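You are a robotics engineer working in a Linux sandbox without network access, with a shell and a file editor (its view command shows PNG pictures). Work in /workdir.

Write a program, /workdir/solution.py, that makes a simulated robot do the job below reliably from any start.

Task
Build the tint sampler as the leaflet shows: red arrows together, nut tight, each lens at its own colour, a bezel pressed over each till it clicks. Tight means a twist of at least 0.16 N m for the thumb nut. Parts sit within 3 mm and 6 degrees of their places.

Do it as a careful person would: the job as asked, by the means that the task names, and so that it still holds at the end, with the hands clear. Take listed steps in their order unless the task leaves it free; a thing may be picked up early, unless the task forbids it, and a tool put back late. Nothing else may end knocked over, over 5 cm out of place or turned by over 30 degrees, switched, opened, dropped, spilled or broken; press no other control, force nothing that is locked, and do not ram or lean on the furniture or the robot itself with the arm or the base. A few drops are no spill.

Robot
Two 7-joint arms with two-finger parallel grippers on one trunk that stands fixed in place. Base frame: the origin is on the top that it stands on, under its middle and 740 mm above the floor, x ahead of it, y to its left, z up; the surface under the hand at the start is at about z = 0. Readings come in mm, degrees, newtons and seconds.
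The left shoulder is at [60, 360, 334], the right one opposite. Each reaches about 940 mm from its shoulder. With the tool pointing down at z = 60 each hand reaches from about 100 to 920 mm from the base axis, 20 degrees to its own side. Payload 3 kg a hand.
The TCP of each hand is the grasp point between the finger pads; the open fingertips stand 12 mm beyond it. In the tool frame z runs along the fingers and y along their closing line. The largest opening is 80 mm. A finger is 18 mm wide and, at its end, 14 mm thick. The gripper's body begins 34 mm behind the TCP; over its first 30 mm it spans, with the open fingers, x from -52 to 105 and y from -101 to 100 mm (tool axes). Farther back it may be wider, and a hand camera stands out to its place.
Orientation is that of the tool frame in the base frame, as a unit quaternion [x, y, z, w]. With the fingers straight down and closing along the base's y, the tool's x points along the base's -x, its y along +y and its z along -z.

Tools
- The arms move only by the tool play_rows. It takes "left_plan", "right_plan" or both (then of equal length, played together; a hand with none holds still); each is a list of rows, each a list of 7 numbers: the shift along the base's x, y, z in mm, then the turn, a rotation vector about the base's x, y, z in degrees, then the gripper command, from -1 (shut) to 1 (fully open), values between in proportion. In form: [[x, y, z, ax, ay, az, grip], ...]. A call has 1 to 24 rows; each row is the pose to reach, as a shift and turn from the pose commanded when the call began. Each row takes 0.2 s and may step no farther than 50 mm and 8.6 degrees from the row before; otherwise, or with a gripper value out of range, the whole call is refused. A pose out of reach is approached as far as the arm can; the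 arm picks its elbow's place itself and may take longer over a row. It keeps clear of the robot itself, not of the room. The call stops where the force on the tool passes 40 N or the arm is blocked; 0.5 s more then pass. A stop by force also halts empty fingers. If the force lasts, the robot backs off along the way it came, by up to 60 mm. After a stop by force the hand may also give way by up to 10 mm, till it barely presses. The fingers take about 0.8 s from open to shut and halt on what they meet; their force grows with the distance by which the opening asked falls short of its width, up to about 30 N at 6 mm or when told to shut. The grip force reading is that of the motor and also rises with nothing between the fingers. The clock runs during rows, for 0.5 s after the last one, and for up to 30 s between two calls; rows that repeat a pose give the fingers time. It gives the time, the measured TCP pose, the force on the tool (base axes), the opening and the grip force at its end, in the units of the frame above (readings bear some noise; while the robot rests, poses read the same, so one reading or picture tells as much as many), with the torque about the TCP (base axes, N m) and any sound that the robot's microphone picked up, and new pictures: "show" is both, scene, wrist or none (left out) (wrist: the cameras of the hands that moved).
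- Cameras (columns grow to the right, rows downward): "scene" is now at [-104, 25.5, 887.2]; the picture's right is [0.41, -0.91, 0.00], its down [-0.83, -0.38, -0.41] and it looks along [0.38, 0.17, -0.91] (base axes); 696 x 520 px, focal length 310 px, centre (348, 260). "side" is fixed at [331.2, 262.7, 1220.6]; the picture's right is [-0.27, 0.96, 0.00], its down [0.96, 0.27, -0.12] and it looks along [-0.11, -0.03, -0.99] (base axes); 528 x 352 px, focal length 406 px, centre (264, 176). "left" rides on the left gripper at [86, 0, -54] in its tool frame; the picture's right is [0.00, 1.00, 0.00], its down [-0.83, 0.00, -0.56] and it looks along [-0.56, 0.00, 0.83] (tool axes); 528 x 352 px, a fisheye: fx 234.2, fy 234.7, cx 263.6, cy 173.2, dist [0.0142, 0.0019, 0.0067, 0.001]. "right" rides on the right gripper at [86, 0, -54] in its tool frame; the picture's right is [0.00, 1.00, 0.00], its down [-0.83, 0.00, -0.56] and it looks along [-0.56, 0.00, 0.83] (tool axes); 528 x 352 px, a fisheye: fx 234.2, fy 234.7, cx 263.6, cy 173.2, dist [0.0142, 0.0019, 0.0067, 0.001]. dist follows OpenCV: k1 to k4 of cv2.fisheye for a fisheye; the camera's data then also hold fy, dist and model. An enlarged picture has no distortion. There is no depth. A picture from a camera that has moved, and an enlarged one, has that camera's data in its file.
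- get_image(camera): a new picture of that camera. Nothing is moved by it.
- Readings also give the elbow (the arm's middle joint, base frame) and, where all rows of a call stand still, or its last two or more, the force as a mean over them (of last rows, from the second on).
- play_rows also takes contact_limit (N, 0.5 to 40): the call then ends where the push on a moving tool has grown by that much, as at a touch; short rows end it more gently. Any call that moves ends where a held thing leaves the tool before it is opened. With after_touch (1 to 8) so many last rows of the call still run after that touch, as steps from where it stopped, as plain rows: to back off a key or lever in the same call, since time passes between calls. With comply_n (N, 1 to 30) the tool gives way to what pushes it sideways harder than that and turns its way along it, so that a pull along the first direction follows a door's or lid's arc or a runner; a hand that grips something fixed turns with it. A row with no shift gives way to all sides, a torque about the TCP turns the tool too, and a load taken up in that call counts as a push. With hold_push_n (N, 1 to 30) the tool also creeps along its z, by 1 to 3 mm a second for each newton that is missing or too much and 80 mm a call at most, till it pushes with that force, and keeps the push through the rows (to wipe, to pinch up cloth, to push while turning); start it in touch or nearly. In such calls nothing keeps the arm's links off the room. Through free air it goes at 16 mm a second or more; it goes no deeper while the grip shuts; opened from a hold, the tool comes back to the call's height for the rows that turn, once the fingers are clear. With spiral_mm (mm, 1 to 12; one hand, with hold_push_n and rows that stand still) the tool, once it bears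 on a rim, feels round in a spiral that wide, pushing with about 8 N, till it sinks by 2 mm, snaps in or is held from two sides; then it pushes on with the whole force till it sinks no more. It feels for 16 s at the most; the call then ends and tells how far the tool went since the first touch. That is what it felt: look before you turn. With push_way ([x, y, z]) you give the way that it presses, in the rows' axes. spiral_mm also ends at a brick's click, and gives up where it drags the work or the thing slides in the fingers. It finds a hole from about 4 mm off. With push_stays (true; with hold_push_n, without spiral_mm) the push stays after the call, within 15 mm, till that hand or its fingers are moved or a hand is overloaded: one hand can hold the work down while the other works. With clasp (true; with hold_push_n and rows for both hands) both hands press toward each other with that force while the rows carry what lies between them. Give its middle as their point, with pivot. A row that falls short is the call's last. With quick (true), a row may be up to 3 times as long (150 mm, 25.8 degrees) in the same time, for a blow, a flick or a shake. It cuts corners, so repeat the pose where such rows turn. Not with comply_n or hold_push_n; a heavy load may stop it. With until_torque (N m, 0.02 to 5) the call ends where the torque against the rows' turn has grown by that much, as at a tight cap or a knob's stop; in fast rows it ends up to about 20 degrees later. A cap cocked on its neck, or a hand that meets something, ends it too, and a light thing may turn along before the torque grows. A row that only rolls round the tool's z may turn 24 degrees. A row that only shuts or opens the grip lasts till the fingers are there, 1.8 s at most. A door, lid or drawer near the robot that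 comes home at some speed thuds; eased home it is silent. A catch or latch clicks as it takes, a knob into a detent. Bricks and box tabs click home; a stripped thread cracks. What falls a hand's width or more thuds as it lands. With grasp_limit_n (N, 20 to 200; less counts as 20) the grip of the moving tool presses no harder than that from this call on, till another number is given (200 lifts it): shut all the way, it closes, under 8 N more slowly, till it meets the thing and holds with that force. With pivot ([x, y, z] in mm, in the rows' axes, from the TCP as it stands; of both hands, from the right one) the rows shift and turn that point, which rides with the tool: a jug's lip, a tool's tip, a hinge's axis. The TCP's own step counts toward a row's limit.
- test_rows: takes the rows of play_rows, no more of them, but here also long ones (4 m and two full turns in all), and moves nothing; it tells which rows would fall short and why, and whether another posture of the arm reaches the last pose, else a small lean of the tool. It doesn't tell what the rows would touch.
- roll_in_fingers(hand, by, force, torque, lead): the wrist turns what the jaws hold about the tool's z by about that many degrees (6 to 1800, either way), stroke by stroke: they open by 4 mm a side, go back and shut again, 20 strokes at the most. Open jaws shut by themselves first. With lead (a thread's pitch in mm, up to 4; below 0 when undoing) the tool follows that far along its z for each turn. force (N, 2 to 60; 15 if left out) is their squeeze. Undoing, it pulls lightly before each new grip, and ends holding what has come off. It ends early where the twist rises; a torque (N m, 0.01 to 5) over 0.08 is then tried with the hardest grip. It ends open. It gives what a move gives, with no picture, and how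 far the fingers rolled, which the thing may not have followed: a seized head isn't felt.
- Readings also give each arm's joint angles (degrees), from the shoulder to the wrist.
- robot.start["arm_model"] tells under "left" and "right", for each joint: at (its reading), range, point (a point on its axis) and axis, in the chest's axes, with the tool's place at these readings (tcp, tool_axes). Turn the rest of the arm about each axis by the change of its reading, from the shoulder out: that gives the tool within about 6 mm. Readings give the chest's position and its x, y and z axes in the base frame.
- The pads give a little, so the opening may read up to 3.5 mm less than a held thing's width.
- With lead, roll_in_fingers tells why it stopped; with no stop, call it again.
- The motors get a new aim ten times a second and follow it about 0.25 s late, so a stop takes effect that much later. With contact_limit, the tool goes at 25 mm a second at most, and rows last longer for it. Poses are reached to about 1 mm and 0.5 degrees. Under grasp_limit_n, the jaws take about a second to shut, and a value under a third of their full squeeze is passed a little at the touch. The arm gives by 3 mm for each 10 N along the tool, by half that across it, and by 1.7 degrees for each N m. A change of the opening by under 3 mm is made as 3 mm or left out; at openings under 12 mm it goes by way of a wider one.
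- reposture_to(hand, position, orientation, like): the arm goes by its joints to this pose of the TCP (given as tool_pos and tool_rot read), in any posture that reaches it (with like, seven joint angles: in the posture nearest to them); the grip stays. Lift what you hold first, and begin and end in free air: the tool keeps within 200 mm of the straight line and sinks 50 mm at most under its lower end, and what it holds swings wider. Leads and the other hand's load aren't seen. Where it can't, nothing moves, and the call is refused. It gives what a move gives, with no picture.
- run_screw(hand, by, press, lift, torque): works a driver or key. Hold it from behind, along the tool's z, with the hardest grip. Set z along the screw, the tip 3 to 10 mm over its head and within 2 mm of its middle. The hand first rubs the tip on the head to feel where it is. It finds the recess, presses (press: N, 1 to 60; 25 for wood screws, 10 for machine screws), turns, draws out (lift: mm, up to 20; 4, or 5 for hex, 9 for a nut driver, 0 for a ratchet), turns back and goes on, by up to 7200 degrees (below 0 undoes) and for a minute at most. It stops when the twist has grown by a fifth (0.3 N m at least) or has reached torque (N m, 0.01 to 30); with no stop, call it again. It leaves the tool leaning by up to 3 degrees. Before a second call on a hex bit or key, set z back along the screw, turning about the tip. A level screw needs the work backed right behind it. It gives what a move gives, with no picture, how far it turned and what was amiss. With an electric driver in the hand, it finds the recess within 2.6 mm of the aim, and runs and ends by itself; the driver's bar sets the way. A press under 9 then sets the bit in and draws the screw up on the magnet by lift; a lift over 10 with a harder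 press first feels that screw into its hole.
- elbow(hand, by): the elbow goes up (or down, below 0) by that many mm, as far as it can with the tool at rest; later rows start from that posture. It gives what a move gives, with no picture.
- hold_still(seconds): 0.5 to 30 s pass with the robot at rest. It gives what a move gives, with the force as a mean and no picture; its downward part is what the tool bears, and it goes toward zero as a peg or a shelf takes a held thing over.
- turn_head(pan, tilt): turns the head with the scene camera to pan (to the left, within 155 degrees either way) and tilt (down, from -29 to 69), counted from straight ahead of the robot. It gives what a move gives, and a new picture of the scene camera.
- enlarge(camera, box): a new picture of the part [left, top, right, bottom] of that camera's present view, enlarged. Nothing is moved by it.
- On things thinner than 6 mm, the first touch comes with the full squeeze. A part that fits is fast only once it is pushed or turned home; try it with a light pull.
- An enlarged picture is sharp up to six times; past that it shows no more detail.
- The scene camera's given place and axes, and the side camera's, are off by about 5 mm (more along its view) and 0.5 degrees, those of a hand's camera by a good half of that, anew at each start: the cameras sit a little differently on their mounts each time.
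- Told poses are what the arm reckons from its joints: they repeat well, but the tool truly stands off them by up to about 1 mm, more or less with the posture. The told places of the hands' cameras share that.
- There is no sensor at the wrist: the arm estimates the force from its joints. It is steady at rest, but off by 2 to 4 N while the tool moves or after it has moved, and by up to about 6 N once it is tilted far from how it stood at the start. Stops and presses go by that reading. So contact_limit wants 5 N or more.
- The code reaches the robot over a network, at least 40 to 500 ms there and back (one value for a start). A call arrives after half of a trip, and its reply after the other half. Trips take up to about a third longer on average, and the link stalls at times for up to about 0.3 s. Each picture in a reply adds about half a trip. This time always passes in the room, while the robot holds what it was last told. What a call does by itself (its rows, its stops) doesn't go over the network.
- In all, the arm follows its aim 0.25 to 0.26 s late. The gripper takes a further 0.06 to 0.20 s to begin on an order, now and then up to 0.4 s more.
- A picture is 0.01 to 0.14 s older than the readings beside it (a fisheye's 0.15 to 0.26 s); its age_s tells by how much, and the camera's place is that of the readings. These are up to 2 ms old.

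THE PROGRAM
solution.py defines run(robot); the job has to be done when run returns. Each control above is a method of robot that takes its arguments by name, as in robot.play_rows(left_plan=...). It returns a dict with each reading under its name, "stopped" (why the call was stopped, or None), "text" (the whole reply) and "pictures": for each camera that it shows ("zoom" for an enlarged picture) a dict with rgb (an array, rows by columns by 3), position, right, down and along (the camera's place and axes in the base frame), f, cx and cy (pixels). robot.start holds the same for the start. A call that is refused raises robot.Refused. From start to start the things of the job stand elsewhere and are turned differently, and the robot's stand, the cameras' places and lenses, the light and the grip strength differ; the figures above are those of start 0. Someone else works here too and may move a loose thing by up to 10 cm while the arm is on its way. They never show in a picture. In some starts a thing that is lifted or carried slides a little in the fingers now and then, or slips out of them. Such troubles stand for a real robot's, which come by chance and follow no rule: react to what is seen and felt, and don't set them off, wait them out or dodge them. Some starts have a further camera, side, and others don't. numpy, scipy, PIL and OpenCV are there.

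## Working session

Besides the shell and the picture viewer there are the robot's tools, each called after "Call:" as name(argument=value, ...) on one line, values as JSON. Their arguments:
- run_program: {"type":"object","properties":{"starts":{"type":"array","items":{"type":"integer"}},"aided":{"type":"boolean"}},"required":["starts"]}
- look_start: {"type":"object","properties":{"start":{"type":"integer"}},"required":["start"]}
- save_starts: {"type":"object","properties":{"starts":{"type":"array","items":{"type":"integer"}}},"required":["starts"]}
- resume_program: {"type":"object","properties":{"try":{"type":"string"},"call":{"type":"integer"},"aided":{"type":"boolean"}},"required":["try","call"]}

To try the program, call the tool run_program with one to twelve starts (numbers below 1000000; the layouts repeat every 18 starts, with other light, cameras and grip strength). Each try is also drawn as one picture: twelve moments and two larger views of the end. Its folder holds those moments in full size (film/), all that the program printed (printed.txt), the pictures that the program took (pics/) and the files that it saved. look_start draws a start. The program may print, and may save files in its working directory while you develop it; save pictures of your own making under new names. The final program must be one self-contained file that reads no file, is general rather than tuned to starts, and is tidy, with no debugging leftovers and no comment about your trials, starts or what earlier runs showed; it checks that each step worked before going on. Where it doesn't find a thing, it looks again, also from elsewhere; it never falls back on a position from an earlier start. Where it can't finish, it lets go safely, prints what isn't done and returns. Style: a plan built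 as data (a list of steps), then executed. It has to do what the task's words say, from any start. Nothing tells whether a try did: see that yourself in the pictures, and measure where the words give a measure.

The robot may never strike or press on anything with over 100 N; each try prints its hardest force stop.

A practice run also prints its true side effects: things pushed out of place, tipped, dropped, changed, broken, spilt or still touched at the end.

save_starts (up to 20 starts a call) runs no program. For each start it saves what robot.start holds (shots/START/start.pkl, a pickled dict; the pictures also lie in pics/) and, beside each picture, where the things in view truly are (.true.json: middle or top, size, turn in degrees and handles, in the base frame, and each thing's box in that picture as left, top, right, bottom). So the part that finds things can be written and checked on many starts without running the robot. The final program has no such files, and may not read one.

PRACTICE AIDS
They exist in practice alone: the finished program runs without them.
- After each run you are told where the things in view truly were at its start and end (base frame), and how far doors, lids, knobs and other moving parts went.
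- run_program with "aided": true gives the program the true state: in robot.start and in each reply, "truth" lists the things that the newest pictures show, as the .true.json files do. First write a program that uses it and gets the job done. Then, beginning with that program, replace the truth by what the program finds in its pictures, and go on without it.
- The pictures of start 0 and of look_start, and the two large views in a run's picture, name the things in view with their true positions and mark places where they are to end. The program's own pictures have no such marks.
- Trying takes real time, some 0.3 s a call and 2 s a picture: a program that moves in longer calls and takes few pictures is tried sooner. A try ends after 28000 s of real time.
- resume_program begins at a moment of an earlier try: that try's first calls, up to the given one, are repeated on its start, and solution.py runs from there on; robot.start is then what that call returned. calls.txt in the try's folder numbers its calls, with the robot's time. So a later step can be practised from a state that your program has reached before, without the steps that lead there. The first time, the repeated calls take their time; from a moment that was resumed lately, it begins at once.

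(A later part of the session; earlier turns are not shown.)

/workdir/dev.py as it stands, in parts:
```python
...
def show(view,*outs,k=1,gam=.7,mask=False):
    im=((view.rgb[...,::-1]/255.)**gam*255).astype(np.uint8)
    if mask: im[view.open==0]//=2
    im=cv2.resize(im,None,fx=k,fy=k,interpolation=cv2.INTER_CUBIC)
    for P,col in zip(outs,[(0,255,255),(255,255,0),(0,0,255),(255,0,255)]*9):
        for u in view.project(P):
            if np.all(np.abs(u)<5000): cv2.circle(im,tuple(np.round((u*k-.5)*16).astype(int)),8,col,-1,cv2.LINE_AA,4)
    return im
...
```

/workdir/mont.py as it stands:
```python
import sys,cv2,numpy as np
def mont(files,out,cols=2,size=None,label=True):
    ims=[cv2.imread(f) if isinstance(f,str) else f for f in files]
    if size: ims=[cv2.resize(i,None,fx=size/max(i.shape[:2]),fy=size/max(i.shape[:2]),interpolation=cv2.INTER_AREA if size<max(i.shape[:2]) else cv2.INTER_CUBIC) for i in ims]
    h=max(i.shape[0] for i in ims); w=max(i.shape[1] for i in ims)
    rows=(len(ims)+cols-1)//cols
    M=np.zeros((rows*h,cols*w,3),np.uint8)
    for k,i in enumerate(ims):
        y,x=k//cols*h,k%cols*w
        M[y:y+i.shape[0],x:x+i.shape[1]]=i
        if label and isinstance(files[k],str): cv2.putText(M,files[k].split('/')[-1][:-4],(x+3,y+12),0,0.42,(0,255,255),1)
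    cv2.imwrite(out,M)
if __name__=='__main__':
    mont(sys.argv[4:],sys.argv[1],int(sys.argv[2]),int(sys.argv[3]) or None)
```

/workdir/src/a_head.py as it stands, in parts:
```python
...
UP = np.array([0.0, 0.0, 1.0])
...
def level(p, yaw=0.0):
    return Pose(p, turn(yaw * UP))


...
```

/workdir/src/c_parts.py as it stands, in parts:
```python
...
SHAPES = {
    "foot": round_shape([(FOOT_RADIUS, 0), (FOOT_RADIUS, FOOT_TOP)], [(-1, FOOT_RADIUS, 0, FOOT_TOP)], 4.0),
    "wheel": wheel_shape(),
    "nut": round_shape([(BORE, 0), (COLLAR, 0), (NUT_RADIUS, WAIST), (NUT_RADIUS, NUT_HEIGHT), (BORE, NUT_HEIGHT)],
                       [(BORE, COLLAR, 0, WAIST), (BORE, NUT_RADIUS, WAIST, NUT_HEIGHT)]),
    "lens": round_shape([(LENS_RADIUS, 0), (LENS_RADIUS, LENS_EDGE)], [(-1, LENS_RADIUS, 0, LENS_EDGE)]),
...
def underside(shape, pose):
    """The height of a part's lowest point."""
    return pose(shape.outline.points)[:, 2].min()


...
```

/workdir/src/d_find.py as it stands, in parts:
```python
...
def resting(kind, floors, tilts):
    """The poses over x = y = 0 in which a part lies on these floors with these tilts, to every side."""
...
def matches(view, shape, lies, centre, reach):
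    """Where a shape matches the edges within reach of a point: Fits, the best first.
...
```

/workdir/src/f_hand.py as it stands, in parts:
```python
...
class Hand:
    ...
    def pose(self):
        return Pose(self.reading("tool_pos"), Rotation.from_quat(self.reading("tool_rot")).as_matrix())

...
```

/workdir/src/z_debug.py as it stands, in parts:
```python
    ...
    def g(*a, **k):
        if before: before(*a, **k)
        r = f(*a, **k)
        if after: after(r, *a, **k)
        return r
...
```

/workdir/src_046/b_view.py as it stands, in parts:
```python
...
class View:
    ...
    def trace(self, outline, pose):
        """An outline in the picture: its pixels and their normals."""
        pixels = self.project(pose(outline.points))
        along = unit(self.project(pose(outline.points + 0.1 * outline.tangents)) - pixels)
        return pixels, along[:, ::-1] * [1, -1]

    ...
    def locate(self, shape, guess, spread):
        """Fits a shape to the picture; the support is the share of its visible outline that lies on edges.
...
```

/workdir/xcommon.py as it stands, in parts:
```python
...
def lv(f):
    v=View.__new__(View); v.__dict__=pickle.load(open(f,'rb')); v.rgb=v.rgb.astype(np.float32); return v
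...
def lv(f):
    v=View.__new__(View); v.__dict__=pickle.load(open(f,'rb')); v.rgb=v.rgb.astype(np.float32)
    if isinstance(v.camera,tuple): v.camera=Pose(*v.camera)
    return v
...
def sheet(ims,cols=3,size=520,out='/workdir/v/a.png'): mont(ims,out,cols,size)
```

Call:
run_program(starts=[2,3,4,5,6,7,9,18])

```text
start 2: the program ran to its end; ended at 556 s after 211 calls; force stops 0; side effects: none; picture: runs/048_start2/film.png
truly, at the start (base frame, mm): sampler foot middle [340.0, 180.0, 29.0], turned -90.0 degrees; lens wheel middle [403.0, 507.0, 12.0], turned 179.0 degrees; tinted lens disc middle [300.0, -85.0, 23.0], turned -90.0 degrees; tinted lens disc middle [227.0, -151.0, 23.0], turned -88.0 degrees; tinted lens disc middle [301.0, -226.0, 23.0], turned -88.0 degrees; tinted lens disc middle [238.0, -11.0, 23.0], turned -113.0 degrees; tinted lens disc middle [227.0, -228.0, 23.0], turned -94.0 degrees; tinted lens disc middle [296.0, -158.0, 23.0], turned -81.0 degrees; tinted lens disc middle [230.0, -85.0, 23.0], turned -99.0 degrees; tinted lens disc middle [300.0, -15.0, 23.0], turned -90.0 degrees; thumb nut middle [455.0, 336.0, 8.0], turned -85.0 degrees; bezel ring middle [399.0, 6.0, 5.0], turned -5.0 degrees; bezel ring middle [129.0, 68.0, 5.0], turned -114.0 degrees; bezel ring middle [401.0, -324.0, 5.0], turned 94.0 degrees; bezel ring middle [399.0, -107.0, 5.0], turned 165.0 degrees; bezel ring middle [490.0, -15.0, 5.0], turned 155.0 degrees
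truly, at the end (base frame, mm): sampler foot middle [340.0, 180.0, 29.0], turned -90.0 degrees; lens wheel middle [437.0, 298.0, 31.0], turned 22.0 degrees; tinted lens disc middle [300.0, -85.0, 23.0], turned -90.0 degrees; tinted lens disc middle [227.0, -151.0, 23.0], turned -88.0 degrees; tinted lens disc middle [301.0, -226.0, 23.0], turned -88.0 degrees; tinted lens disc middle [238.0, -11.0, 23.0], turned -113.0 degrees; tinted lens disc middle [227.0, -228.0, 23.0], turned -94.0 degrees; tinted lens disc middle [296.0, -158.0, 23.0], turned -81.0 degrees; tinted lens disc middle [230.0, -85.0, 23.0], turned -99.0 degrees; tinted lens disc middle [300.0, -15.0, 23.0], turned -90.0 degrees; thumb nut middle [453.0, 337.0, 8.0], turned -88.0 degrees; bezel ring middle [399.0, 6.0, 5.0], turned -5.0 degrees; bezel ring middle [129.0, 68.0, 5.0], turned -114.0 degrees; bezel ring middle [401.0, -324.0, 5.0], turned 94.0 degrees; bezel ring middle [399.0, -107.0, 5.0], turned 165.0 degrees; bezel ring middle [490.0, -15.0, 5.0], turned 155.0 degrees
put the wheel on the foot, arrows together: the wheel is not where it was
put the wheel on the foot, arrows together: dropped on purpose
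put the wheel on the foot, arrows together: the wheel is not where it was
put the wheel on the foot, arrows together: the wheel is not where it was
Not done: put the wheel on the foot, arrows together

start 3: the program ran to its end; ended at 620 s after 264 calls; force stops 0; side effects: none; picture: runs/048_start3/film.png
truly, at the start (base frame, mm): sampler foot middle [340.0, 180.0, 29.0], turned -90.0 degrees; lens wheel middle [262.0, 570.0, 12.0], turned 131.0 degrees; tinted lens disc middle [293.0, -88.0, 23.0], turned -94.0 degrees; tinted lens disc middle [230.0, -155.0, 23.0], turned -90.0 degrees; tinted lens disc middle [300.0, -225.0, 23.0], turned -90.0 degrees; tinted lens disc middle [236.0, -16.0, 23.0], turned -87.0 degrees; tinted lens disc middle [230.0, -225.0, 23.0], turned -90.0 degrees; tinted lens disc middle [308.0, -148.0, 23.0], turned -90.0 degrees; tinted lens disc middle [230.0, -85.0, 23.0], turned -90.0 degrees; tinted lens disc middle [294.0, -23.0, 23.0], turned -93.0 degrees; thumb nut middle [499.0, 397.0, 8.0], turned -46.0 degrees; bezel ring middle [385.0, -328.0, 5.0], turned 53.0 degrees; bezel ring middle [99.0, 175.0, 5.0], turned 147.0 degrees; bezel ring middle [490.0, -354.0, 5.0], turned -98.0 degrees; bezel ring middle [116.0, -160.0, 5.0], turned -95.0 degrees; bezel ring middle [416.0, -11.0, 5.0], turned 13.0 degrees
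truly, at the end (base frame, mm): sampler foot middle [340.0, 180.0, 29.0], turned -90.0 degrees; lens wheel middle [391.0, 280.0, 41.0], turned -68.0 degrees; tinted lens disc middle [293.0, -88.0, 23.0], turned -94.0 degrees; tinted lens disc middle [230.0, -155.0, 23.0], turned -90.0 degrees; tinted lens disc middle [300.0, -225.0, 23.0], turned -90.0 degrees; tinted lens disc middle [236.0, -16.0, 23.0], turned -87.0 degrees; tinted lens disc middle [230.0, -225.0, 23.0], turned -90.0 degrees; tinted lens disc middle [308.0, -148.0, 23.0], turned -90.0 degrees; tinted lens disc middle [230.0, -85.0, 23.0], turned -90.0 degrees; tinted lens disc middle [294.0, -23.0, 23.0], turned -93.0 degrees; thumb nut middle [499.0, 397.0, 8.0], turned -46.0 degrees; bezel ring middle [385.0, -328.0, 5.0], turned 53.0 degrees; bezel ring middle [99.0, 175.0, 5.0], turned 147.0 degrees; bezel ring middle [490.0, -354.0, 5.0], turned -98.0 degrees; bezel ring middle [116.0, -160.0, 5.0], turned -95.0 degrees; bezel ring middle [416.0, -11.0, 5.0], turned 13.0 degrees
put the wheel on the foot, arrows together: dropped on purpose
put the wheel on the foot, arrows together: the wheel is not where it was
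put the wheel on the foot, arrows together: the wheel is not where it was
put the wheel on the foot, arrows together: the wheel is not where it was
Not done: put the wheel on the foot, arrows together

start 4: the program ran to its end; ended at 625 s after 271 calls; force stops 0; side effects: none; picture: runs/048_start4/film.png
truly, at the start (base frame, mm): sampler foot middle [340.0, 180.0, 29.0], turned -90.0 degrees; lens wheel middle [263.0, 585.0, 12.0], turned -98.0 degrees; tinted lens disc middle [300.0, -85.0, 23.0], turned -90.0 degrees; tinted lens disc middle [227.0, -153.0, 23.0], turned -80.0 degrees; tinted lens disc middle [303.0, -230.0, 23.0], turned -97.0 degrees; tinted lens disc middle [236.0, -10.0, 23.0], turned -85.0 degrees; tinted lens disc middle [230.0, -225.0, 23.0], turned -90.0 degrees; tinted lens disc middle [305.0, -154.0, 23.0], turned -97.0 degrees; tinted lens disc middle [234.0, -91.0, 23.0], turned -92.0 degrees; tinted lens disc middle [296.0, -8.0, 23.0], turned -86.0 degrees; thumb nut middle [333.0, 392.0, 8.0], turned 131.0 degrees; bezel ring middle [355.0, -367.0, 5.0], turned 36.0 degrees; bezel ring middle [112.0, 82.0, 5.0], turned -118.0 degrees; bezel ring middle [658.0, -192.0, 5.0], turned -105.0 degrees; bezel ring middle [381.0, -235.0, 5.0], turned -115.0 degrees; bezel ring middle [394.0, -1.0, 5.0], turned 47.0 degrees
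truly, at the end (base frame, mm): sampler foot middle [340.0, 180.0, 29.0], turned -90.0 degrees; lens wheel middle [399.0, 343.0, 28.0], turned -13.0 degrees; tinted lens disc middle [300.0, -85.0, 23.0], turned -90.0 degrees; tinted lens disc middle [227.0, -153.0, 23.0], turned -80.0 degrees; tinted lens disc middle [303.0, -230.0, 23.0], turned -97.0 degrees; tinted lens disc middle [236.0, -10.0, 23.0], turned -85.0 degrees; tinted lens disc middle [230.0, -225.0, 23.0], turned -90.0 degrees; tinted lens disc middle [305.0, -154.0, 23.0], turned -97.0 degrees; tinted lens disc middle [234.0, -91.0, 23.0], turned -92.0 degrees; tinted lens disc middle [296.0, -8.0, 23.0], turned -86.0 degrees; thumb nut middle [334.0, 393.0, 9.0], turned 132.0 degrees; bezel ring middle [355.0, -367.0, 5.0], turned 36.0 degrees; bezel ring middle [112.0, 82.0, 5.0], turned -118.0 degrees; bezel ring middle [658.0, -192.0, 5.0], turned -105.0 degrees; bezel ring middle [381.0, -235.0, 5.0], turned -115.0 degrees; bezel ring middle [394.0, -1.0, 5.0], turned 47.0 degrees
put the wheel on the foot, arrows together: dropped on purpose
put the wheel on the foot, arrows together: the wheel is not where it was
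put the wheel on the foot, arrows together: the wheel is not where it was
put the wheel on the foot, arrows together: the wheel is not where it was
Not done: put the wheel on the foot, arrows together

start 5: the program ran to its end; ended at 491 s after 195 calls; force stops 0; side effects: none; picture: runs/048_start5/film.png
truly, at the start (base frame, mm): sampler foot middle [362.0, 161.0, 29.0], turned -93.0 degrees; lens wheel middle [317.0, 513.0, 12.0], turned -170.0 degrees; tinted lens disc middle [294.0, -83.0, 23.0], turned -96.0 degrees; tinted lens disc middle [231.0, -158.0, 23.0], turned -95.0 degrees; tinted lens disc middle [296.0, -220.0, 23.0], turned -89.0 degrees; tinted lens disc middle [230.0, -15.0, 23.0], turned -90.0 degrees; tinted lens disc middle [225.0, -229.0, 23.0], turned -90.0 degrees; tinted lens disc middle [300.0, -155.0, 23.0], turned -90.0 degrees; tinted lens disc middle [230.0, -85.0, 23.0], turned -90.0 degrees; tinted lens disc middle [296.0, -18.0, 23.0], turned -89.0 degrees; thumb nut middle [415.0, 344.0, 8.0], turned -40.0 degrees; bezel ring middle [123.0, -99.0, 5.0], turned -69.0 degrees; bezel ring middle [116.0, 167.0, 5.0], turned -168.0 degrees; bezel ring middle [370.0, -44.0, 5.0], turned -175.0 degrees; bezel ring middle [577.0, -223.0, 5.0], turned -63.0 degrees; bezel ring middle [450.0, -38.0, 5.0], turned 171.0 degrees
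truly, at the end (base frame, mm): sampler foot middle [362.0, 161.0, 29.0], turned -93.0 degrees; lens wheel middle [447.0, 256.0, 34.0], turned -107.0 degrees; tinted lens disc middle [294.0, -83.0, 23.0], turned -96.0 degrees; tinted lens disc middle [231.0, -158.0, 23.0], turned -95.0 degrees; tinted lens disc middle [296.0, -220.0, 23.0], turned -89.0 degrees; tinted lens disc middle [230.0, -15.0, 23.0], turned -90.0 degrees; tinted lens disc middle [225.0, -229.0, 23.0], turned -90.0 degrees; tinted lens disc middle [300.0, -155.0, 23.0], turned -90.0 degrees; tinted lens disc middle [230.0, -85.0, 23.0], turned -90.0 degrees; tinted lens disc middle [296.0, -18.0, 23.0], turned -89.0 degrees; thumb nut middle [415.0, 344.0, 8.0], turned -40.0 degrees; bezel ring middle [123.0, -99.0, 5.0], turned -69.0 degrees; bezel ring middle [116.0, 167.0, 5.0], turned -168.0 degrees; bezel ring middle [370.0, -44.0, 5.0], turned -175.0 degrees; bezel ring middle [577.0, -223.0, 5.0], turned -63.0 degrees; bezel ring middle [450.0, -38.0, 5.0], turned 171.0 degrees
put the wheel on the foot, arrows together: dropped on purpose
put the wheel on the foot, arrows together: the left hand has no room there
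put the wheel on the foot, arrows together: the left hand has no room there
put the wheel on the foot, arrows together: the wheel is not where it was
Not done: put the wheel on the foot, arrows together

start 6: the program ran to its end; ended at 161 s after 76 calls; force stops 0; side effects: none; picture: runs/048_start6/film.png
truly, at the start (base frame, mm): sampler foot middle [340.0, 180.0, 29.0], turned -90.0 degrees; lens wheel middle [342.0, 540.0, 12.0], turned 104.0 degrees; tinted lens disc middle [307.0, -87.0, 23.0], turned -86.0 degrees; tinted lens disc middle [231.0, -148.0, 23.0], turned -94.0 degrees; tinted lens disc middle [300.0, -225.0, 23.0], turned -90.0 degrees; tinted lens disc middle [231.0, -17.0, 23.0], turned -96.0 degrees; tinted lens disc middle [231.0, -226.0, 23.0], turned -94.0 degrees; tinted lens disc middle [295.0, -152.0, 23.0], turned -89.0 degrees; tinted lens disc middle [230.0, -85.0, 23.0], turned -90.0 degrees; tinted lens disc middle [295.0, -18.0, 23.0], turned -98.0 degrees; thumb nut middle [518.0, 292.0, 8.0], turned 105.0 degrees; bezel ring middle [541.0, -62.0, 5.0], turned -129.0 degrees; bezel ring middle [386.0, -87.0, 5.0], turned -90.0 degrees; bezel ring middle [457.0, -246.0, 5.0], turned -69.0 degrees; bezel ring middle [347.0, -302.0, 5.0], turned -107.0 degrees; bezel ring middle [427.0, -1.0, 5.0], turned 142.0 degrees
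truly, at the end (base frame, mm): sampler foot middle [340.0, 180.0, 29.0], turned -90.0 degrees; lens wheel middle [340.0, 180.0, 34.0], turned -91.0 degrees; tinted lens disc middle [307.0, -87.0, 23.0], turned -86.0 degrees; tinted lens disc middle [231.0, -148.0, 23.0], turned -94.0 degrees; tinted lens disc middle [300.0, -225.0, 23.0], turned -90.0 degrees; tinted lens disc middle [231.0, -17.0, 23.0], turned -96.0 degrees; tinted lens disc middle [231.0, -226.0, 23.0], turned -94.0 degrees; tinted lens disc middle [295.0, -152.0, 23.0], turned -89.0 degrees; tinted lens disc middle [230.0, -85.0, 23.0], turned -90.0 degrees; tinted lens disc middle [295.0, -18.0, 23.0], turned -98.0 degrees; thumb nut middle [518.0, 292.0, 8.0], turned 105.0 degrees; bezel ring middle [541.0, -62.0, 5.0], turned -129.0 degrees; bezel ring middle [386.0, -87.0, 5.0], turned -90.0 degrees; bezel ring middle [457.0, -246.0, 5.0], turned -69.0 degrees; bezel ring middle [347.0, -302.0, 5.0], turned -107.0 degrees; bezel ring middle [427.0, -1.0, 5.0], turned 142.0 degrees
put the wheel on the foot, arrows together: dropped on purpose
The tint sampler is built.

start 7: the program ran to its end; ended at 611 s after 240 calls; force stops 0; side effects: none; picture: runs/048_start7/film.png
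truly, at the start (base frame, mm): sampler foot middle [393.0, 170.0, 29.0], turned 90.0 degrees; lens wheel middle [273.0, 562.0, 12.0], turned 17.0 degrees; tinted lens disc middle [295.0, -79.0, 23.0], turned -89.0 degrees; tinted lens disc middle [238.0, -149.0, 23.0], turned -86.0 degrees; tinted lens disc middle [300.0, -225.0, 23.0], turned -90.0 degrees; tinted lens disc middle [234.0, -10.0, 23.0], turned -95.0 degrees; tinted lens disc middle [234.0, -226.0, 23.0], turned -105.0 degrees; tinted lens disc middle [306.0, -152.0, 23.0], turned -92.0 degrees; tinted lens disc middle [223.0, -86.0, 23.0], turned -89.0 degrees; tinted lens disc middle [305.0, -14.0, 23.0], turned -88.0 degrees; thumb nut middle [489.0, 484.0, 8.0], turned 23.0 degrees; bezel ring middle [375.0, 0.0, 5.0], turned -90.0 degrees; bezel ring middle [195.0, 184.0, 5.0], turned 103.0 degrees; bezel ring middle [412.0, -90.0, 5.0], turned 119.0 degrees; bezel ring middle [94.0, -165.0, 5.0], turned 93.0 degrees; bezel ring middle [629.0, -211.0, 5.0], turned -156.0 degrees
truly, at the end (base frame, mm): sampler foot middle [393.0, 170.0, 29.0], turned 90.0 degrees; lens wheel middle [443.0, 312.0, 30.0], turned 58.0 degrees; tinted lens disc middle [295.0, -79.0, 23.0], turned -89.0 degrees; tinted lens disc middle [238.0, -149.0, 23.0], turned -86.0 degrees; tinted lens disc middle [300.0, -225.0, 23.0], turned -90.0 degrees; tinted lens disc middle [234.0, -10.0, 23.0], turned -95.0 degrees; tinted lens disc middle [234.0, -226.0, 23.0], turned -105.0 degrees; tinted lens disc middle [306.0, -152.0, 23.0], turned -92.0 degrees; tinted lens disc middle [223.0, -86.0, 23.0], turned -89.0 degrees; tinted lens disc middle [305.0, -14.0, 23.0], turned -88.0 degrees; thumb nut middle [489.0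, 484.0, 8.0], turned 23.0 degrees; bezel ring middle [375.0, 0.0, 5.0], turned -90.0 degrees; bezel ring middle [195.0, 184.0, 5.0], turned 103.0 degrees; bezel ring middle [412.0, -90.0, 5.0], turned 119.0 degrees; bezel ring middle [94.0, -165.0, 5.0], turned 93.0 degrees; bezel ring middle [629.0, -211.0, 5.0], turned -156.0 degrees
put the wheel on the foot, arrows together: dropped on purpose
put the wheel on the foot, arrows together: the wheel is not where it was
put the wheel on the foot, arrows together: the wheel is not where it was
put the wheel on the foot, arrows together: the wheel is not where it was
Not done: put the wheel on the foot, arrows together

start 9: the program ran to its end; ended at 638 s after 284 calls; force stops 0; side effects: none; picture: runs/048_start9/film.png
truly, at the start (base frame, mm): sampler foot middle [290.0, -270.0, 29.0], turned -90.0 degrees; lens wheel middle [286.0, 71.0, 12.0], turned 87.0 degrees; tinted lens disc middle [253.0, -534.0, 23.0], turned -92.0 degrees; tinted lens disc middle [186.0, -600.0, 23.0], turned -83.0 degrees; tinted lens disc middle [250.0, -675.0, 23.0], turned -90.0 degrees; tinted lens disc middle [174.0, -458.0, 23.0], turned -91.0 degrees; tinted lens disc middle [180.0, -675.0, 23.0], turned -90.0 degrees; tinted lens disc middle [250.0, -605.0, 23.0], turned -90.0 degrees; tinted lens disc middle [184.0, -541.0, 23.0], turned -87.0 degrees; tinted lens disc middle [245.0, -465.0, 23.0], turned -97.0 degrees; thumb nut middle [482.0, -105.0, 8.0], turned 17.0 degrees; bezel ring middle [-1.0, -491.0, 5.0], turned -45.0 degrees; bezel ring middle [487.0, -507.0, 5.0], turned 173.0 degrees; bezel ring middle [42.0, -707.0, 5.0], turned 94.0 degrees; bezel ring middle [327.0, -476.0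, 5.0], turned -61.0 degrees; bezel ring middle [411.0, -476.0, 5.0], turned -93.0 degrees
truly, at the end (base frame, mm): sampler foot middle [290.0, -270.0, 29.0], turned -90.0 degrees; lens wheel middle [290.0, -167.0, 42.0], turned -96.0 degrees; tinted lens disc middle [253.0, -534.0, 23.0], turned -92.0 degrees; tinted lens disc middle [186.0, -600.0, 23.0], turned -83.0 degrees; tinted lens disc middle [250.0, -675.0, 23.0], turned -90.0 degrees; tinted lens disc middle [174.0, -458.0, 23.0], turned -91.0 degrees; tinted lens disc middle [180.0, -675.0, 23.0], turned -90.0 degrees; tinted lens disc middle [250.0, -605.0, 23.0], turned -90.0 degrees; tinted lens disc middle [184.0, -541.0, 23.0], turned -87.0 degrees; tinted lens disc middle [245.0, -465.0, 23.0], turned -97.0 degrees; thumb nut middle [482.0, -105.0, 8.0], turned 17.0 degrees; bezel ring middle [-1.0, -491.0, 5.0], turned -45.0 degrees; bezel ring middle [487.0, -507.0, 5.0], turned 173.0 degrees; bezel ring middle [42.0, -707.0, 5.0], turned 94.0 degrees; bezel ring middle [327.0, -476.0, 5.0], turned -61.0 degrees; bezel ring middle [411.0, -476.0, 5.0], turned -93.0 degrees
put the wheel on the foot, arrows together: dropped on purpose
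put the wheel on the foot, arrows together: the wheel is not where it was
put the wheel on the foot, arrows together: the wheel is not where it was
put the wheel on the foot, arrows together: the wheel is not where it was
Not done: put the wheel on the foot, arrows together

start 18: the program ran to its end; ended at 573 s after 226 calls; force stops 0; side effects: none; picture: runs/048_start18/film.png
truly, at the start (base frame, mm): sampler foot middle [290.0, 230.0, 29.0], turned -90.0 degrees; lens wheel middle [211.0, 591.0, 12.0], turned 141.0 degrees; tinted lens disc middle [246.0, -30.0, 23.0], turned -88.0 degrees; tinted lens disc middle [180.0, -105.0, 23.0], turned -90.0 degrees; tinted lens disc middle [253.0, -179.0, 23.0], turned -91.0 degrees; tinted lens disc middle [174.0, 32.0, 23.0], turned -85.0 degrees; tinted lens disc middle [180.0, -182.0, 23.0], turned -93.0 degrees; tinted lens disc middle [253.0, -105.0, 23.0], turned -90.0 degrees; tinted lens disc middle [185.0, -39.0, 23.0], turned -85.0 degrees; tinted lens disc middle [247.0, 43.0, 23.0], turned -94.0 degrees; thumb nut middle [442.0, 387.0, 8.0], turned 170.0 degrees; bezel ring middle [74.0, 219.0, 5.0], turned 114.0 degrees; bezel ring middle [424.0, -31.0, 5.0], turned -93.0 degrees; bezel ring middle [103.0, 67.0, 5.0], turned 49.0 degrees; bezel ring middle [399.0, -243.0, 5.0], turned 168.0 degrees; bezel ring middle [417.0, -120.0, 5.0], turned 24.0 degrees
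truly, at the end (base frame, mm): sampler foot middle [347.0, 236.0, 29.0], turned -84.0 degrees; lens wheel middle [399.0, 469.0, 21.0], turned -106.0 degrees; tinted lens disc middle [246.0, -30.0, 23.0], turned -88.0 degrees; tinted lens disc middle [180.0, -105.0, 23.0], turned -90.0 degrees; tinted lens disc middle [253.0, -179.0, 23.0], turned -91.0 degrees; tinted lens disc middle [174.0, 32.0, 23.0], turned -85.0 degrees; tinted lens disc middle [180.0, -182.0, 23.0], turned -93.0 degrees; tinted lens disc middle [253.0, -105.0, 23.0], turned -90.0 degrees; tinted lens disc middle [185.0, -39.0, 23.0], turned -85.0 degrees; tinted lens disc middle [247.0, 43.0, 23.0], turned -94.0 degrees; thumb nut middle [433.0, 387.0, 8.0], turned 164.0 degrees; bezel ring middle [74.0, 219.0, 5.0], turned 114.0 degrees; bezel ring middle [424.0, -31.0, 5.0], turned -93.0 degrees; bezel ring middle [103.0, 67.0, 5.0], turned 49.0 degrees; bezel ring middle [399.0, -243.0, 5.0], turned 168.0 degrees; bezel ring middle [417.0, -120.0, 5.0], turned 24.0 degrees
put the wheel on the foot, arrows together: the foot is not where it was
put the wheel on the foot, arrows together: dropped on purpose
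put the wheel on the foot, arrows together: the wheel is not where it was
put the wheel on the foot, arrows together: the wheel is not where it was
Not done: put the wheel on the foot, arrows together
```

```bash
cd /workdir; cat xcommon.py; cat dev.py | head -30; for s in 2 3 4 5 7 9 18; do echo == $s; grep "DROP\|sight\|far\|round\|SETBACK" runs/048_start$s/trace.txt | cut -c1-170 | head -22 | awk '/DROP/{f=1} f' | head -14; done
```

```text
import sys; sys.path.insert(0,'/workdir')
from dev import *
def snap(name,view,*outs,**k):
    cv2.imwrite(name+'.png',show(view,*outs,**k)); keep(name,view)
def keep(name,view):
    d=dict(view.__dict__); d['rgb']=d['rgb'].astype(np.uint8); pickle.dump(d,open(name+'.pkl','wb'))
def lv(f):
    v=View.__new__(View); v.__dict__=pickle.load(open(f,'rb')); v.rgb=v.rgb.astype(np.float32); return v
def pf(tag,f): print(tag,f.pose.p,'yaw %.2f'%f.pose.yaw,'tilt',f.pose.R[:2,2]*57.3,'sup %.2f'%f.support)
def st(h,tag,r=None):
    r=r or {}; extra={k:v for k,v in r.items() if not k.startswith(('left','right','chest','head','stopped','stops so')) and k not in('text','pictures','time_s','truth') and v is not None}
    print(tag,'t',h.link.readings['time_s'],'at',h.pose.p,'e',h.pose.p-h.aim.p,'F',h.reading('wrist_force'),'Tz',h.reading('wrist_torque')[2],'w',h.width,extra or '',(r.get('stopped') or '')[:75])
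def resumed(robot,start):
    s=pickle.load(open(f'/workdir/shots/{start%18}/start.pkl','rb'))
    class R:
        def __getattr__(self,n): return getattr(robot,n)
    r=R(); r.start=s; link=Link(r); L=Hand(link,'left'); R_=Hand(link,'right')
    link('hold_still',seconds=.5)
    for h in(L,R_): h.aim=h.pose; h.opening=h.width if h.reading('grip_force')<10 else 0
    return link,L,R_
def go(h,p,yaw,swing=0):
    q=h.chain.solve(np.array(p,float),yaw,swing)[0]; t=h.link.readings['time_s']; q0=h.posture
    try: h.take_posture(q); print('go',p,yaw,swing,'dt %.1f'%(h.link.readings['time_s']-t),'q',h.posture.round(),'err',np.abs(h.posture-q).max().round(1),(h.pose.p-p).round(1))
    except Setback as e: print('FAIL',p,yaw,swing,q,e)
def lv(f):
    v=View.__new__(View); v.__dict__=pickle.load(open(f,'rb')); v.rgb=v.rgb.astype(np.float32)
    if isinstance(v.camera,tuple): v.camera=Pose(*v.camera)
    return v
def V(run,n): return lv(glob.glob(f'/workdir/runs/{run}*/v{n:03d}_*.pkl')[0])
def sheet(ims,cols=3,size=520,out='/workdir/v/a.png'): mont(ims,out,cols,size)
import pickle, json, glob, os
from mont import mont
for _f in sorted(glob.glob('/workdir/src/[a-y]_*.py')): exec(compile(open(_f).read(),_f,'exec'))
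def load(f):
    if f.endswith('.pkl'): return pickle.load(open(f,'rb'))
    d=json.load(open(f[:-4]+'.json')); d['rgb']=cv2.imread(f)[...,::-1].copy(); return d
def show(view,*outs,k=1,gam=.7,mask=False):
    im=((view.rgb[...,::-1]/255.)**gam*255).astype(np.uint8)
    if mask: im[view.open==0]//=2
    im=cv2.resize(im,None,fx=k,fy=k,interpolation=cv2.INTER_CUBIC)
    for P,col in zip(outs,[(0,255,255),(255,255,0),(0,0,255),(255,0,255)]*9):
        for u in view.project(P):
            if np.all(np.abs(u)<5000): cv2.circle(im,tuple(np.round((u*k-.5)*16).astype(int)),8,col,-1,cv2.LINE_AA,4)
    return im
np.set_printoptions(precision=2,suppress=True,linewidth=160)
== 2
 130.5   DROP wheel [427. 286. 129.] from sampler 138
 136.3    SETBACK dropped on purpose call 59
 145.6   far [342. 180.   0.] v010_far
 145.6   far [450. 306.   0.] v011_far
 145.6   round 18 weakest [(0.7, 'wheel', 447.0, 303.0, 0.0), (0.74, 'pink lens', 299.0, -15.0, 20.0), (0.75, 'bezel', 398.0, -107.0, 0.0)]
 180.3   far [342. 183.   0.] v012_far
 180.3   far [438. 282.   0.] v013_far
 180.3   round 18 weakest [(0.7, 'wheel', 447.0, 303.0, 0.0), (0.74, 'pink lens', 299.0, -15.0, 20.0), (0.75, 'bezel', 398.0, -107.0, 0.0)]
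 204.1   round 18 weakest [(0.7, 'wheel', 447.0, 303.0, 0.0), (0.74, 'pink lens', 299.0, -15.0, 20.0), (0.75, 'bezel', 394.0, -108.0, 0.0)]
 228.4   far [342. 180.   0.] v014_far
 228.4   far [435. 306.   0.] v015_far
== 3
  62.8   DROP wheel [389. 278. 128.] from sampler 110
  67.3    SETBACK dropped on purpose call 46
  76.9   far [345. 174.   0.] v007_far
  76.9   round 19 weakest [(0.61, 'wheel', 389.0, 278.0, 0.0), (0.74, 'pink lens', 299.0, -29.0, 20.0), (0.76, 'bezel', 388.0, -125.0, 0.0)]
 108.2   far [372. 252.   0.] v008_far
 108.2   round 19 weakest [(0.61, 'wheel', 389.0, 278.0, 0.0), (0.74, 'pink lens', 299.0, -29.0, 20.0), (0.76, 'bezel', 388.0, -125.0, 0.0)]
 128.6   round 19 weakest [(0.61, 'wheel', 389.0, 278.0, 0.0), (0.74, 'pink lens', 299.0, -29.0, 20.0), (0.76, 'bezel', 388.0, -125.0, 0.0)]
 151.4   far [339. 180.   0.] v009_far
 151.4   far [384. 285.   0.] v010_far
 151.4   round 19 weakest [(0.61, 'wheel', 389.0, 278.0, 0.0), (0.75, 'pink lens', 294.0, -22.0, 20.0), (0.76, 'bezel', 388.0, -125.0, 0.0)]
 184.9   far [342. 180.   0.] v011_far
 184.9   round 19 weakest [(0.61, 'wheel', 389.0, 278.0, 0.0), (0.79, 'pink lens', 296.0, -24.0, 20.0), (0.82, 'bezel', 385.0, -122.0, 0.0)]
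 214.0   far [378. 249.   0.] v012_far
 214.0   round 19 weakest [(0.61, 'wheel', 389.0, 278.0, 0.0), (0.79, 'pink lens', 296.0, -24.0, 20.0), (0.82, 'bezel', 385.0, -122.0, 0.0)]
== 4
  62.1   DROP wheel [398. 338. 118.] from sampler 169
  66.5    SETBACK dropped on purpose call 46
  74.2   far [342. 180.   0.] v007_far
  74.2   far [408. 348.   0.] v008_far
  74.2   round 19 weakest [(0.61, 'wheel', 398.0, 338.0, 0.0), (0.78, 'bezel', 379.0, -232.0, 0.0), (0.78, 'orange lens', 300.0, -227.0, 20.0)]
 106.3   far [339. 174.   0.] v009_far
 106.3   far [393. 330.   0.] v010_far
 106.3   round 18 weakest [(0.61, 'wheel', 398.0, 338.0, 0.0), (0.78, 'bezel', 379.0, -232.0, 0.0), (0.78, 'orange lens', 300.0, -227.0, 20.0)]
 124.9   round 18 weakest [(0.61, 'wheel', 398.0, 338.0, 0.0), (0.78, 'orange lens', 300.0, -227.0, 20.0), (0.79, 'bezel', 378.0, -233.0, 0.0)]
 147.8   far [339. 177.   0.] v011_far
 147.8   far [393. 348.   0.] v012_far
 147.8   round 18 weakest [(0.77, 'wheel', 393.0, 348.0, 0.0), (0.78, 'orange lens', 300.0, -227.0, 20.0), (0.79, 'bezel', 378.0, -233.0, 0.0)]
 183.4   far [336. 180.   0.] v013_far
 183.4   far [393. 360.   0.] v014_far
== 5
  67.9   DROP wheel [453. 244. 132.] from sampler 123
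  73.3    SETBACK dropped on purpose call 44
  82.3   far [363. 168.   0.] v008_far
  82.3   far [459. 270.   0.] v009_far
  82.3   round 18 weakest [(0.69, 'wheel', 459.0, 270.0, 0.0), (0.75, 'bezel', 371.0, -35.0, 0.0), (0.78, 'blue lens', 301.0, -147.0, 20.0)]
 117.0   far [360. 171.   0.] v010_far
 117.0   far [441. 240.   0.] v011_far
 117.0   round 18 weakest [(0.72, 'wheel', 442.0, 239.0, 0.0), (0.75, 'bezel', 371.0, -35.0, 0.0), (0.78, 'blue lens', 301.0, -147.0, 20.0)]
 142.0   round 18 weakest [(0.72, 'wheel', 442.0, 239.0, 0.0), (0.75, 'bezel', 371.0, -35.0, 0.0), (0.78, 'blue lens', 301.0, -147.0, 20.0)]
 167.0   far [363. 162.   0.] v012_far
 167.0   far [447. 264.   0.] v013_far
 167.0   round 18 weakest [(0.74, 'wheel', 446.0, 265.0, 0.0), (0.76, 'bezel', 371.0, -42.0, 0.0), (0.78, 'blue lens', 301.0, -147.0, 20.0)]
 204.3   far [360. 162.   0.] v014_far
 204.3   far [444. 273.   0.] v015_far
== 7
  70.6   DROP wheel [462. 301. 126.] from sampler 148
  76.1    SETBACK dropped on purpose call 45
  85.0   far [396. 171.   0.] v008_far
  85.0   far [456. 318.   0.] v009_far
  85.0   round 19 weakest [(0.61, 'wheel', 462.0, 301.0, 0.0), (0.78, 'bezel', 411.0, -86.0, 0.0), (0.78, 'pink lens', 305.0, -11.0, 20.0)]
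 120.2   far [393. 171.   0.] v010_far
 120.2   far [441. 294.   0.] v011_far
 120.2   round 19 weakest [(0.61, 'wheel', 462.0, 301.0, 0.0), (0.78, 'bezel', 411.0, -86.0, 0.0), (0.78, 'pink lens', 305.0, -11.0, 20.0)]
 144.9   round 19 weakest [(0.61, 'wheel', 462.0, 301.0, 0.0), (0.78, 'pink lens', 305.0, -11.0, 20.0), (0.79, 'bezel', 376.0, 3.0, 0.0)]
 169.8   far [393. 171.   0.] v012_far
 169.8   far [441. 315.   0.] v013_far
 169.8   round 19 weakest [(0.74, 'wheel', 441.0, 315.0, 0.0), (0.78, 'pink lens', 305.0, -11.0, 20.0), (0.8, 'blue lens', 307.0, -152.0, 20.0)]
 196.3   sight foot [393.26 169.16   0.03] yaw -0.8 tilt 0.0 was [393.86 170.01   0.  ] [0.89] v014_foot
 200.0   sight wheel None was [441.47 315.28   0.  ] [0.39, 0.39, 0.38] v015_wheel
== 9
  94.6   DROP wheel [ 288. -194.  124.] from sampler 76
  99.2    SETBACK dropped on purpose call 66
 109.3   far [ 291. -273.    0.] v009_far
 109.3   far [ 303. -177.    0.] v010_far
 109.3   round 19 weakest [(0.61, 'bezel', -3.0, -492.0, 0.0), (0.61, 'bezel', 337.0, -712.0, 0.0), (0.61, 'blue lens', 248.0, -605.0, 20.0)]
 139.5   far [ 288. -270.    0.] v011_far
 139.5   round 19 weakest [(0.61, 'wheel', 288.0, -194.0, 0.0), (0.66, 'green lens', 179.0, -674.0, 20.0), (0.71, 'brown lens', 184.0, -599.0, 20.0)]
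 159.9   round 19 weakest [(0.61, 'wheel', 288.0, -194.0, 0.0), (0.66, 'green lens', 179.0, -674.0, 20.0), (0.71, 'brown lens', 184.0, -599.0, 20.0)]
 182.7   far [ 288. -270.    0.] v012_far
 182.7   round 19 weakest [(0.61, 'wheel', 288.0, -194.0, 0.0), (0.71, 'brown lens', 184.0, -599.0, 20.0), (0.71, 'green lens', 179.0, -678.0, 20.0)]
 214.6   far [ 291. -177.    0.] v013_far
== 18
 142.4   DROP wheel [438. 464. 131.] from sampler 246
 147.8    SETBACK dropped on purpose call 71
 155.9   far [348. 234.   0.] v011_far
 155.9   far [405. 471.   0.] v012_far
 155.9   round 18 weakest [(0.71, 'wheel', 404.0, 473.0, 0.0), (0.8, 'bezel', 418.0, -121.0, 0.0), (0.82, 'bezel', 425.0, -32.0, 0.0)]
 190.6   far [348. 234.   0.] v013_far
 190.6   far [396. 465.   0.] v014_far
 190.6   round 18 weakest [(0.73, 'wheel', 397.0, 466.0, 0.0), (0.8, 'bezel', 418.0, -121.0, 0.0), (0.82, 'bezel', 425.0, -32.0, 0.0)]
```

```bash
cd /workdir; cat mont.py; cat > t58.py <<'EOF'
from xcommon import *
ims=[]
for s in (2,3,4,5,7,9,18):
    fs=sorted(glob.glob(f'runs/048_start{s}/v*_wheel.pkl')); d=glob.glob(f'runs/048_start{s}/v*_dropped.pkl')[0]
    far=[f for f in sorted(glob.glob(f'runs/048_start{s}/v*_far.pkl')) if f>d]
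    print(s,d,[f for f in fs if f>d],len(far))
    ims+=[show(lv(far[1] if s!=3 else far[0])),show(lv([f for f in fs if f>d][0]))]
sheet(ims,4,400)
EOF
python t58.py
```

```text
import sys,cv2,numpy as np
def mont(files,out,cols=2,size=None,label=True):
    ims=[cv2.imread(f) if isinstance(f,str) else f for f in files]
    if size: ims=[cv2.resize(i,None,fx=size/max(i.shape[:2]),fy=size/max(i.shape[:2]),interpolation=cv2.INTER_AREA if size<max(i.shape[:2]) else cv2.INTER_CUBIC) for i in ims]
    h=max(i.shape[0] for i in ims); w=max(i.shape[1] for i in ims)
    rows=(len(ims)+cols-1)//cols
    M=np.zeros((rows*h,cols*w,3),np.uint8)
    for k,i in enumerate(ims):
        y,x=k//cols*h,k%cols*w
        M[y:y+i.shape[0],x:x+i.shape[1]]=i
        if label and isinstance(files[k],str): cv2.putText(M,files[k].split('/')[-1][:-4],(x+3,y+12),0,0.42,(0,255,255),1)
    cv2.imwrite(out,M)
if __name__=='__main__':
    mont(sys.argv[4:],sys.argv[1],int(sys.argv[2]),int(sys.argv[3]) or None)
2 runs/048_start2/v009_dropped.pkl ['runs/048_start2/v021_wheel.pkl', 'runs/048_start2/v033_wheel.pkl'] 20
3 runs/048_start3/v006_dropped.pkl ['runs/048_start3/v014_wheel.pkl', 'runs/048_start3/v022_wheel.pkl', 'runs/048_start3/v030_wheel.pkl'] 18
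4 runs/048_start4/v006_dropped.pkl ['runs/048_start4/v018_wheel.pkl', 'runs/048_start4/v029_wheel.pkl', 'runs/048_start4/v040_wheel.pkl'] 28
5 runs/048_start5/v007_dropped.pkl ['runs/048_start5/v027_wheel.pkl'] 16
7 runs/048_start7/v007_dropped.pkl ['runs/048_start7/v015_wheel.pkl', 'runs/048_start7/v025_wheel.pkl', 'runs/048_start7/v035_wheel.pkl'] 22
9 runs/048_start9/v008_dropped.pkl ['runs/048_start9/v017_wheel.pkl', 'runs/048_start9/v027_wheel.pkl', 'runs/048_start9/v036_wheel.pkl'] 22
18 runs/048_start18/v010_dropped.pkl ['runs/048_start18/v022_wheel.pkl', 'runs/048_start18/v034_wheel.pkl'] 20
```

View /workdir/v/a.png

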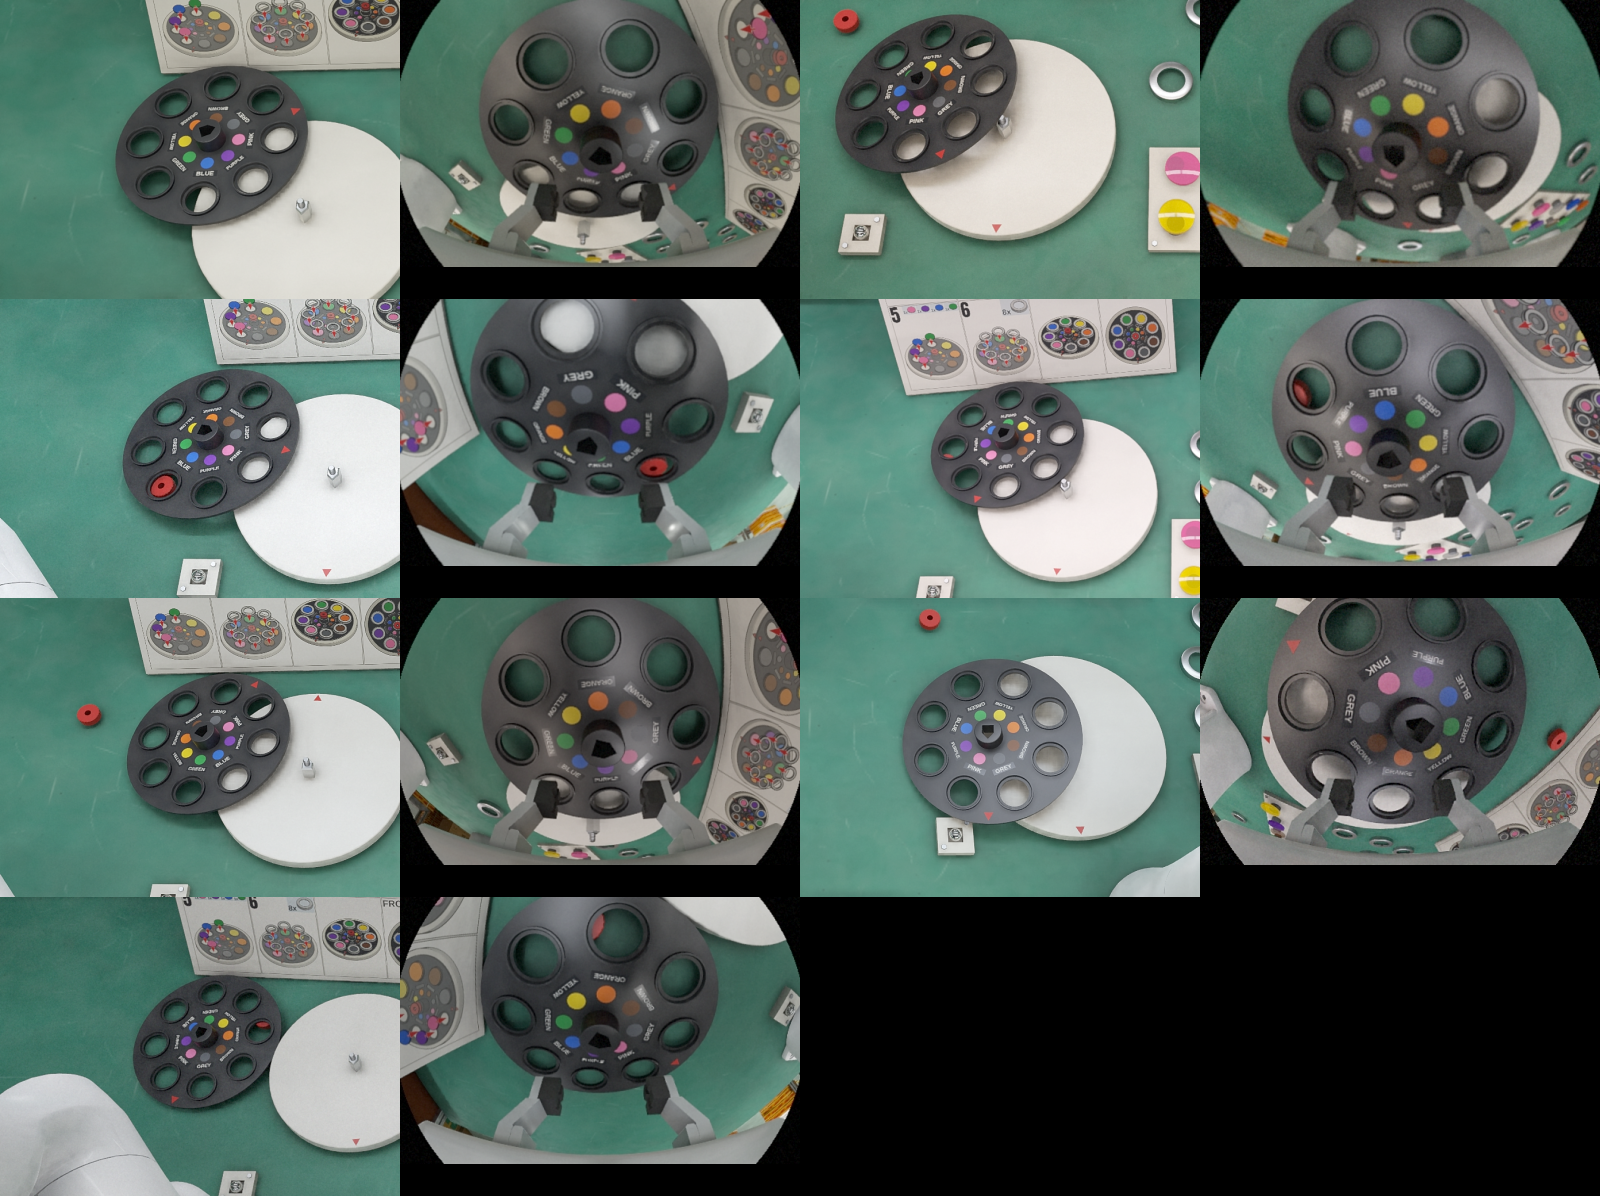

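```bash
cd /workdir; cat > t59.py <<'EOF'
from xcommon import *
import time,re
TR={2:(437,298,31,22),3:(391,280,41,-68),4:(399,343,28,-13),5:(447,256,34,-107),7:(443,312,30,58),9:(290,-167,42,-96),18:(399,469,21,-106)}
shape=SHAPES['wheel']
def lies(floors,tilts,step=30):
    return [l@level([0,0,0],y) for l in resting('wheel',floors,tilts) for y in range(0,45,5)]
L=lies([0,15],[0,7,14])
for s,t in TR.items():
    d=glob.glob(f'runs/048_start{s}/v*_dropped.pkl')[0]; txt=open(f'runs/048_start{s}/trace.txt').read()
    for f in [f for f in sorted(glob.glob(f'runs/048_start{s}/v*_wheel.pkl')) if f>d][:2]:
        was=np.array(re.search(r'was \[([^\]]*)\].*'+f[-14:-4],txt).group(1).split(),float)
        v=lv(f); t0=time.time(); m=matches(v,shape,L,was,35); t1=time.time()
        fits=[v.locate(shape,g.pose,np.array([3,3,4,2.5,2.5,2])) for g in m[:3]]
        b=max(fits,key=lambda f:f.support); b2=v.locate(shape,b.pose,np.array([1.5,1.5,2,1,1,1]))
        print(s,'was',was.round(),'match',[round(g.support,2) for g in m[:3]],'fit',[round(f.support,2) for f in fits],round(b2.support,2),'err',(b.pose(12*UP)-t[:3]).round(1),(b2.pose(12*UP)-t[:3]).round(1),'tilt %.1f %.1f'%(b.pose.tilt,b2.pose.tilt),'under %.0f'%underside(shape,b2.pose),'t %.1f %.1f'%(t1-t0,time.time()-t1))
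EOF
python t59.py
```

```text
2 was [438. 304.   0.] match [0.36, 0.36, 0.36] fit [0.74, 0.75, 0.74] 0.75 err [-0.4 -0.2  0.5] [-0.4 -0.1  0.5] tilt 5.1 5.2 under 9 t 4.5 1.1
2 was [447. 304.   0.] match [0.38, 0.37, 0.37] fit [0.75, 0.53, 0.76] 0.76 err [-0.4 -0.1  0.3] [-0.5 -0.1  0.4] tilt 5.2 5.2 under 9 t 4.5 1.0
3 was [389. 278.   0.] match [0.43, 0.34, 0.34] fit [0.69, 0.67, 0.49] 0.69 err [ 0.8 -0.6 -0.5] [ 0.8 -0.6 -0.5] tilt 15.1 15.1 under -0 t 4.5 1.1
3 was [389. 278.   0.] match [0.42, 0.39, 0.33] fit [0.67, 0.66, 0.51] 0.67 err [ 0.4 -0.8 -0.5] [ 0.4 -0.8 -0.5] tilt 15.1 15.1 under -0 t 4.4 1.1
4 was [393. 348.   0.] match [0.46, 0.44, 0.44] fit [0.75, 0.74, 0.74] 0.75 err [-0.2  0.8  0.8] [-0.2  0.8  0.9] tilt 8.3 8.3 under 1 t 4.4 1.0
4 was [393. 348.   0.] match [0.47, 0.46, 0.44] fit [0.75, 0.75, 0.74] 0.75 err [0.1 0.9 0.9] [0.1 0.9 0.9] tilt 8.3 8.3 under 1 t 4.4 1.0
5 was [461. 260.   0.] match [0.39, 0.38, 0.37] fit [0.72, 0.76, 0.44] 0.76 err [-0.  -0.9  0.3] [-0.1 -0.8  0.3] tilt 6.4 6.4 under 10 t 4.6 1.1
7 was [441. 315.   0.] match [0.38, 0.38, 0.37] fit [0.63, 0.77, 0.78] 0.78 err [ 0.1 -0.7  1.1] [ 0.1 -0.7  1. ] tilt 9.0 9.0 under 2 t 4.6 1.1
7 was [455. 317.   0.] match [0.39, 0.38, 0.37] fit [0.8, 0.8, 0.8] 0.81 err [ 1.  -0.   1.1] [ 1.  -0.   1.1] tilt 9.5 9.5 under 1 t 4.6 1.1
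9 was [ 288. -194.    0.] match [0.42, 0.36, 0.33] fit [0.84, 0.83, 0.83] 0.84 err [ 0.3 -0.4  0.2] [ 0.3 -0.4  0.2] tilt 15.9 15.9 under -0 t 4.5 1.1
9 was [ 288. -194.    0.] match [0.43, 0.36, 0.34] fit [0.84, 0.55, 0.57] 0.84 err [ 0.5 -0.5  0.1] [ 0.5 -0.5  0.1] tilt 16.0 16.0 under -0 t 4.4 1.1
18 was [397. 466.   0.] match [0.41, 0.41, 0.41] fit [0.78, 0.78, 0.47] 0.78 err [-0.5  0.5  0.6] [-0.5  0.6  0.6] tilt 4.5 4.5 under 1 t 4.5 1.1
18 was [388. 486.   0.] match [0.41, 0.39, 0.38] fit [0.75, 0.75, 0.75] 0.75 err [ 0.3 -0.1  0.8] [ 0.3 -0.1  0.7] tilt 4.5 4.4 under 1 t 4.5 1.0
```

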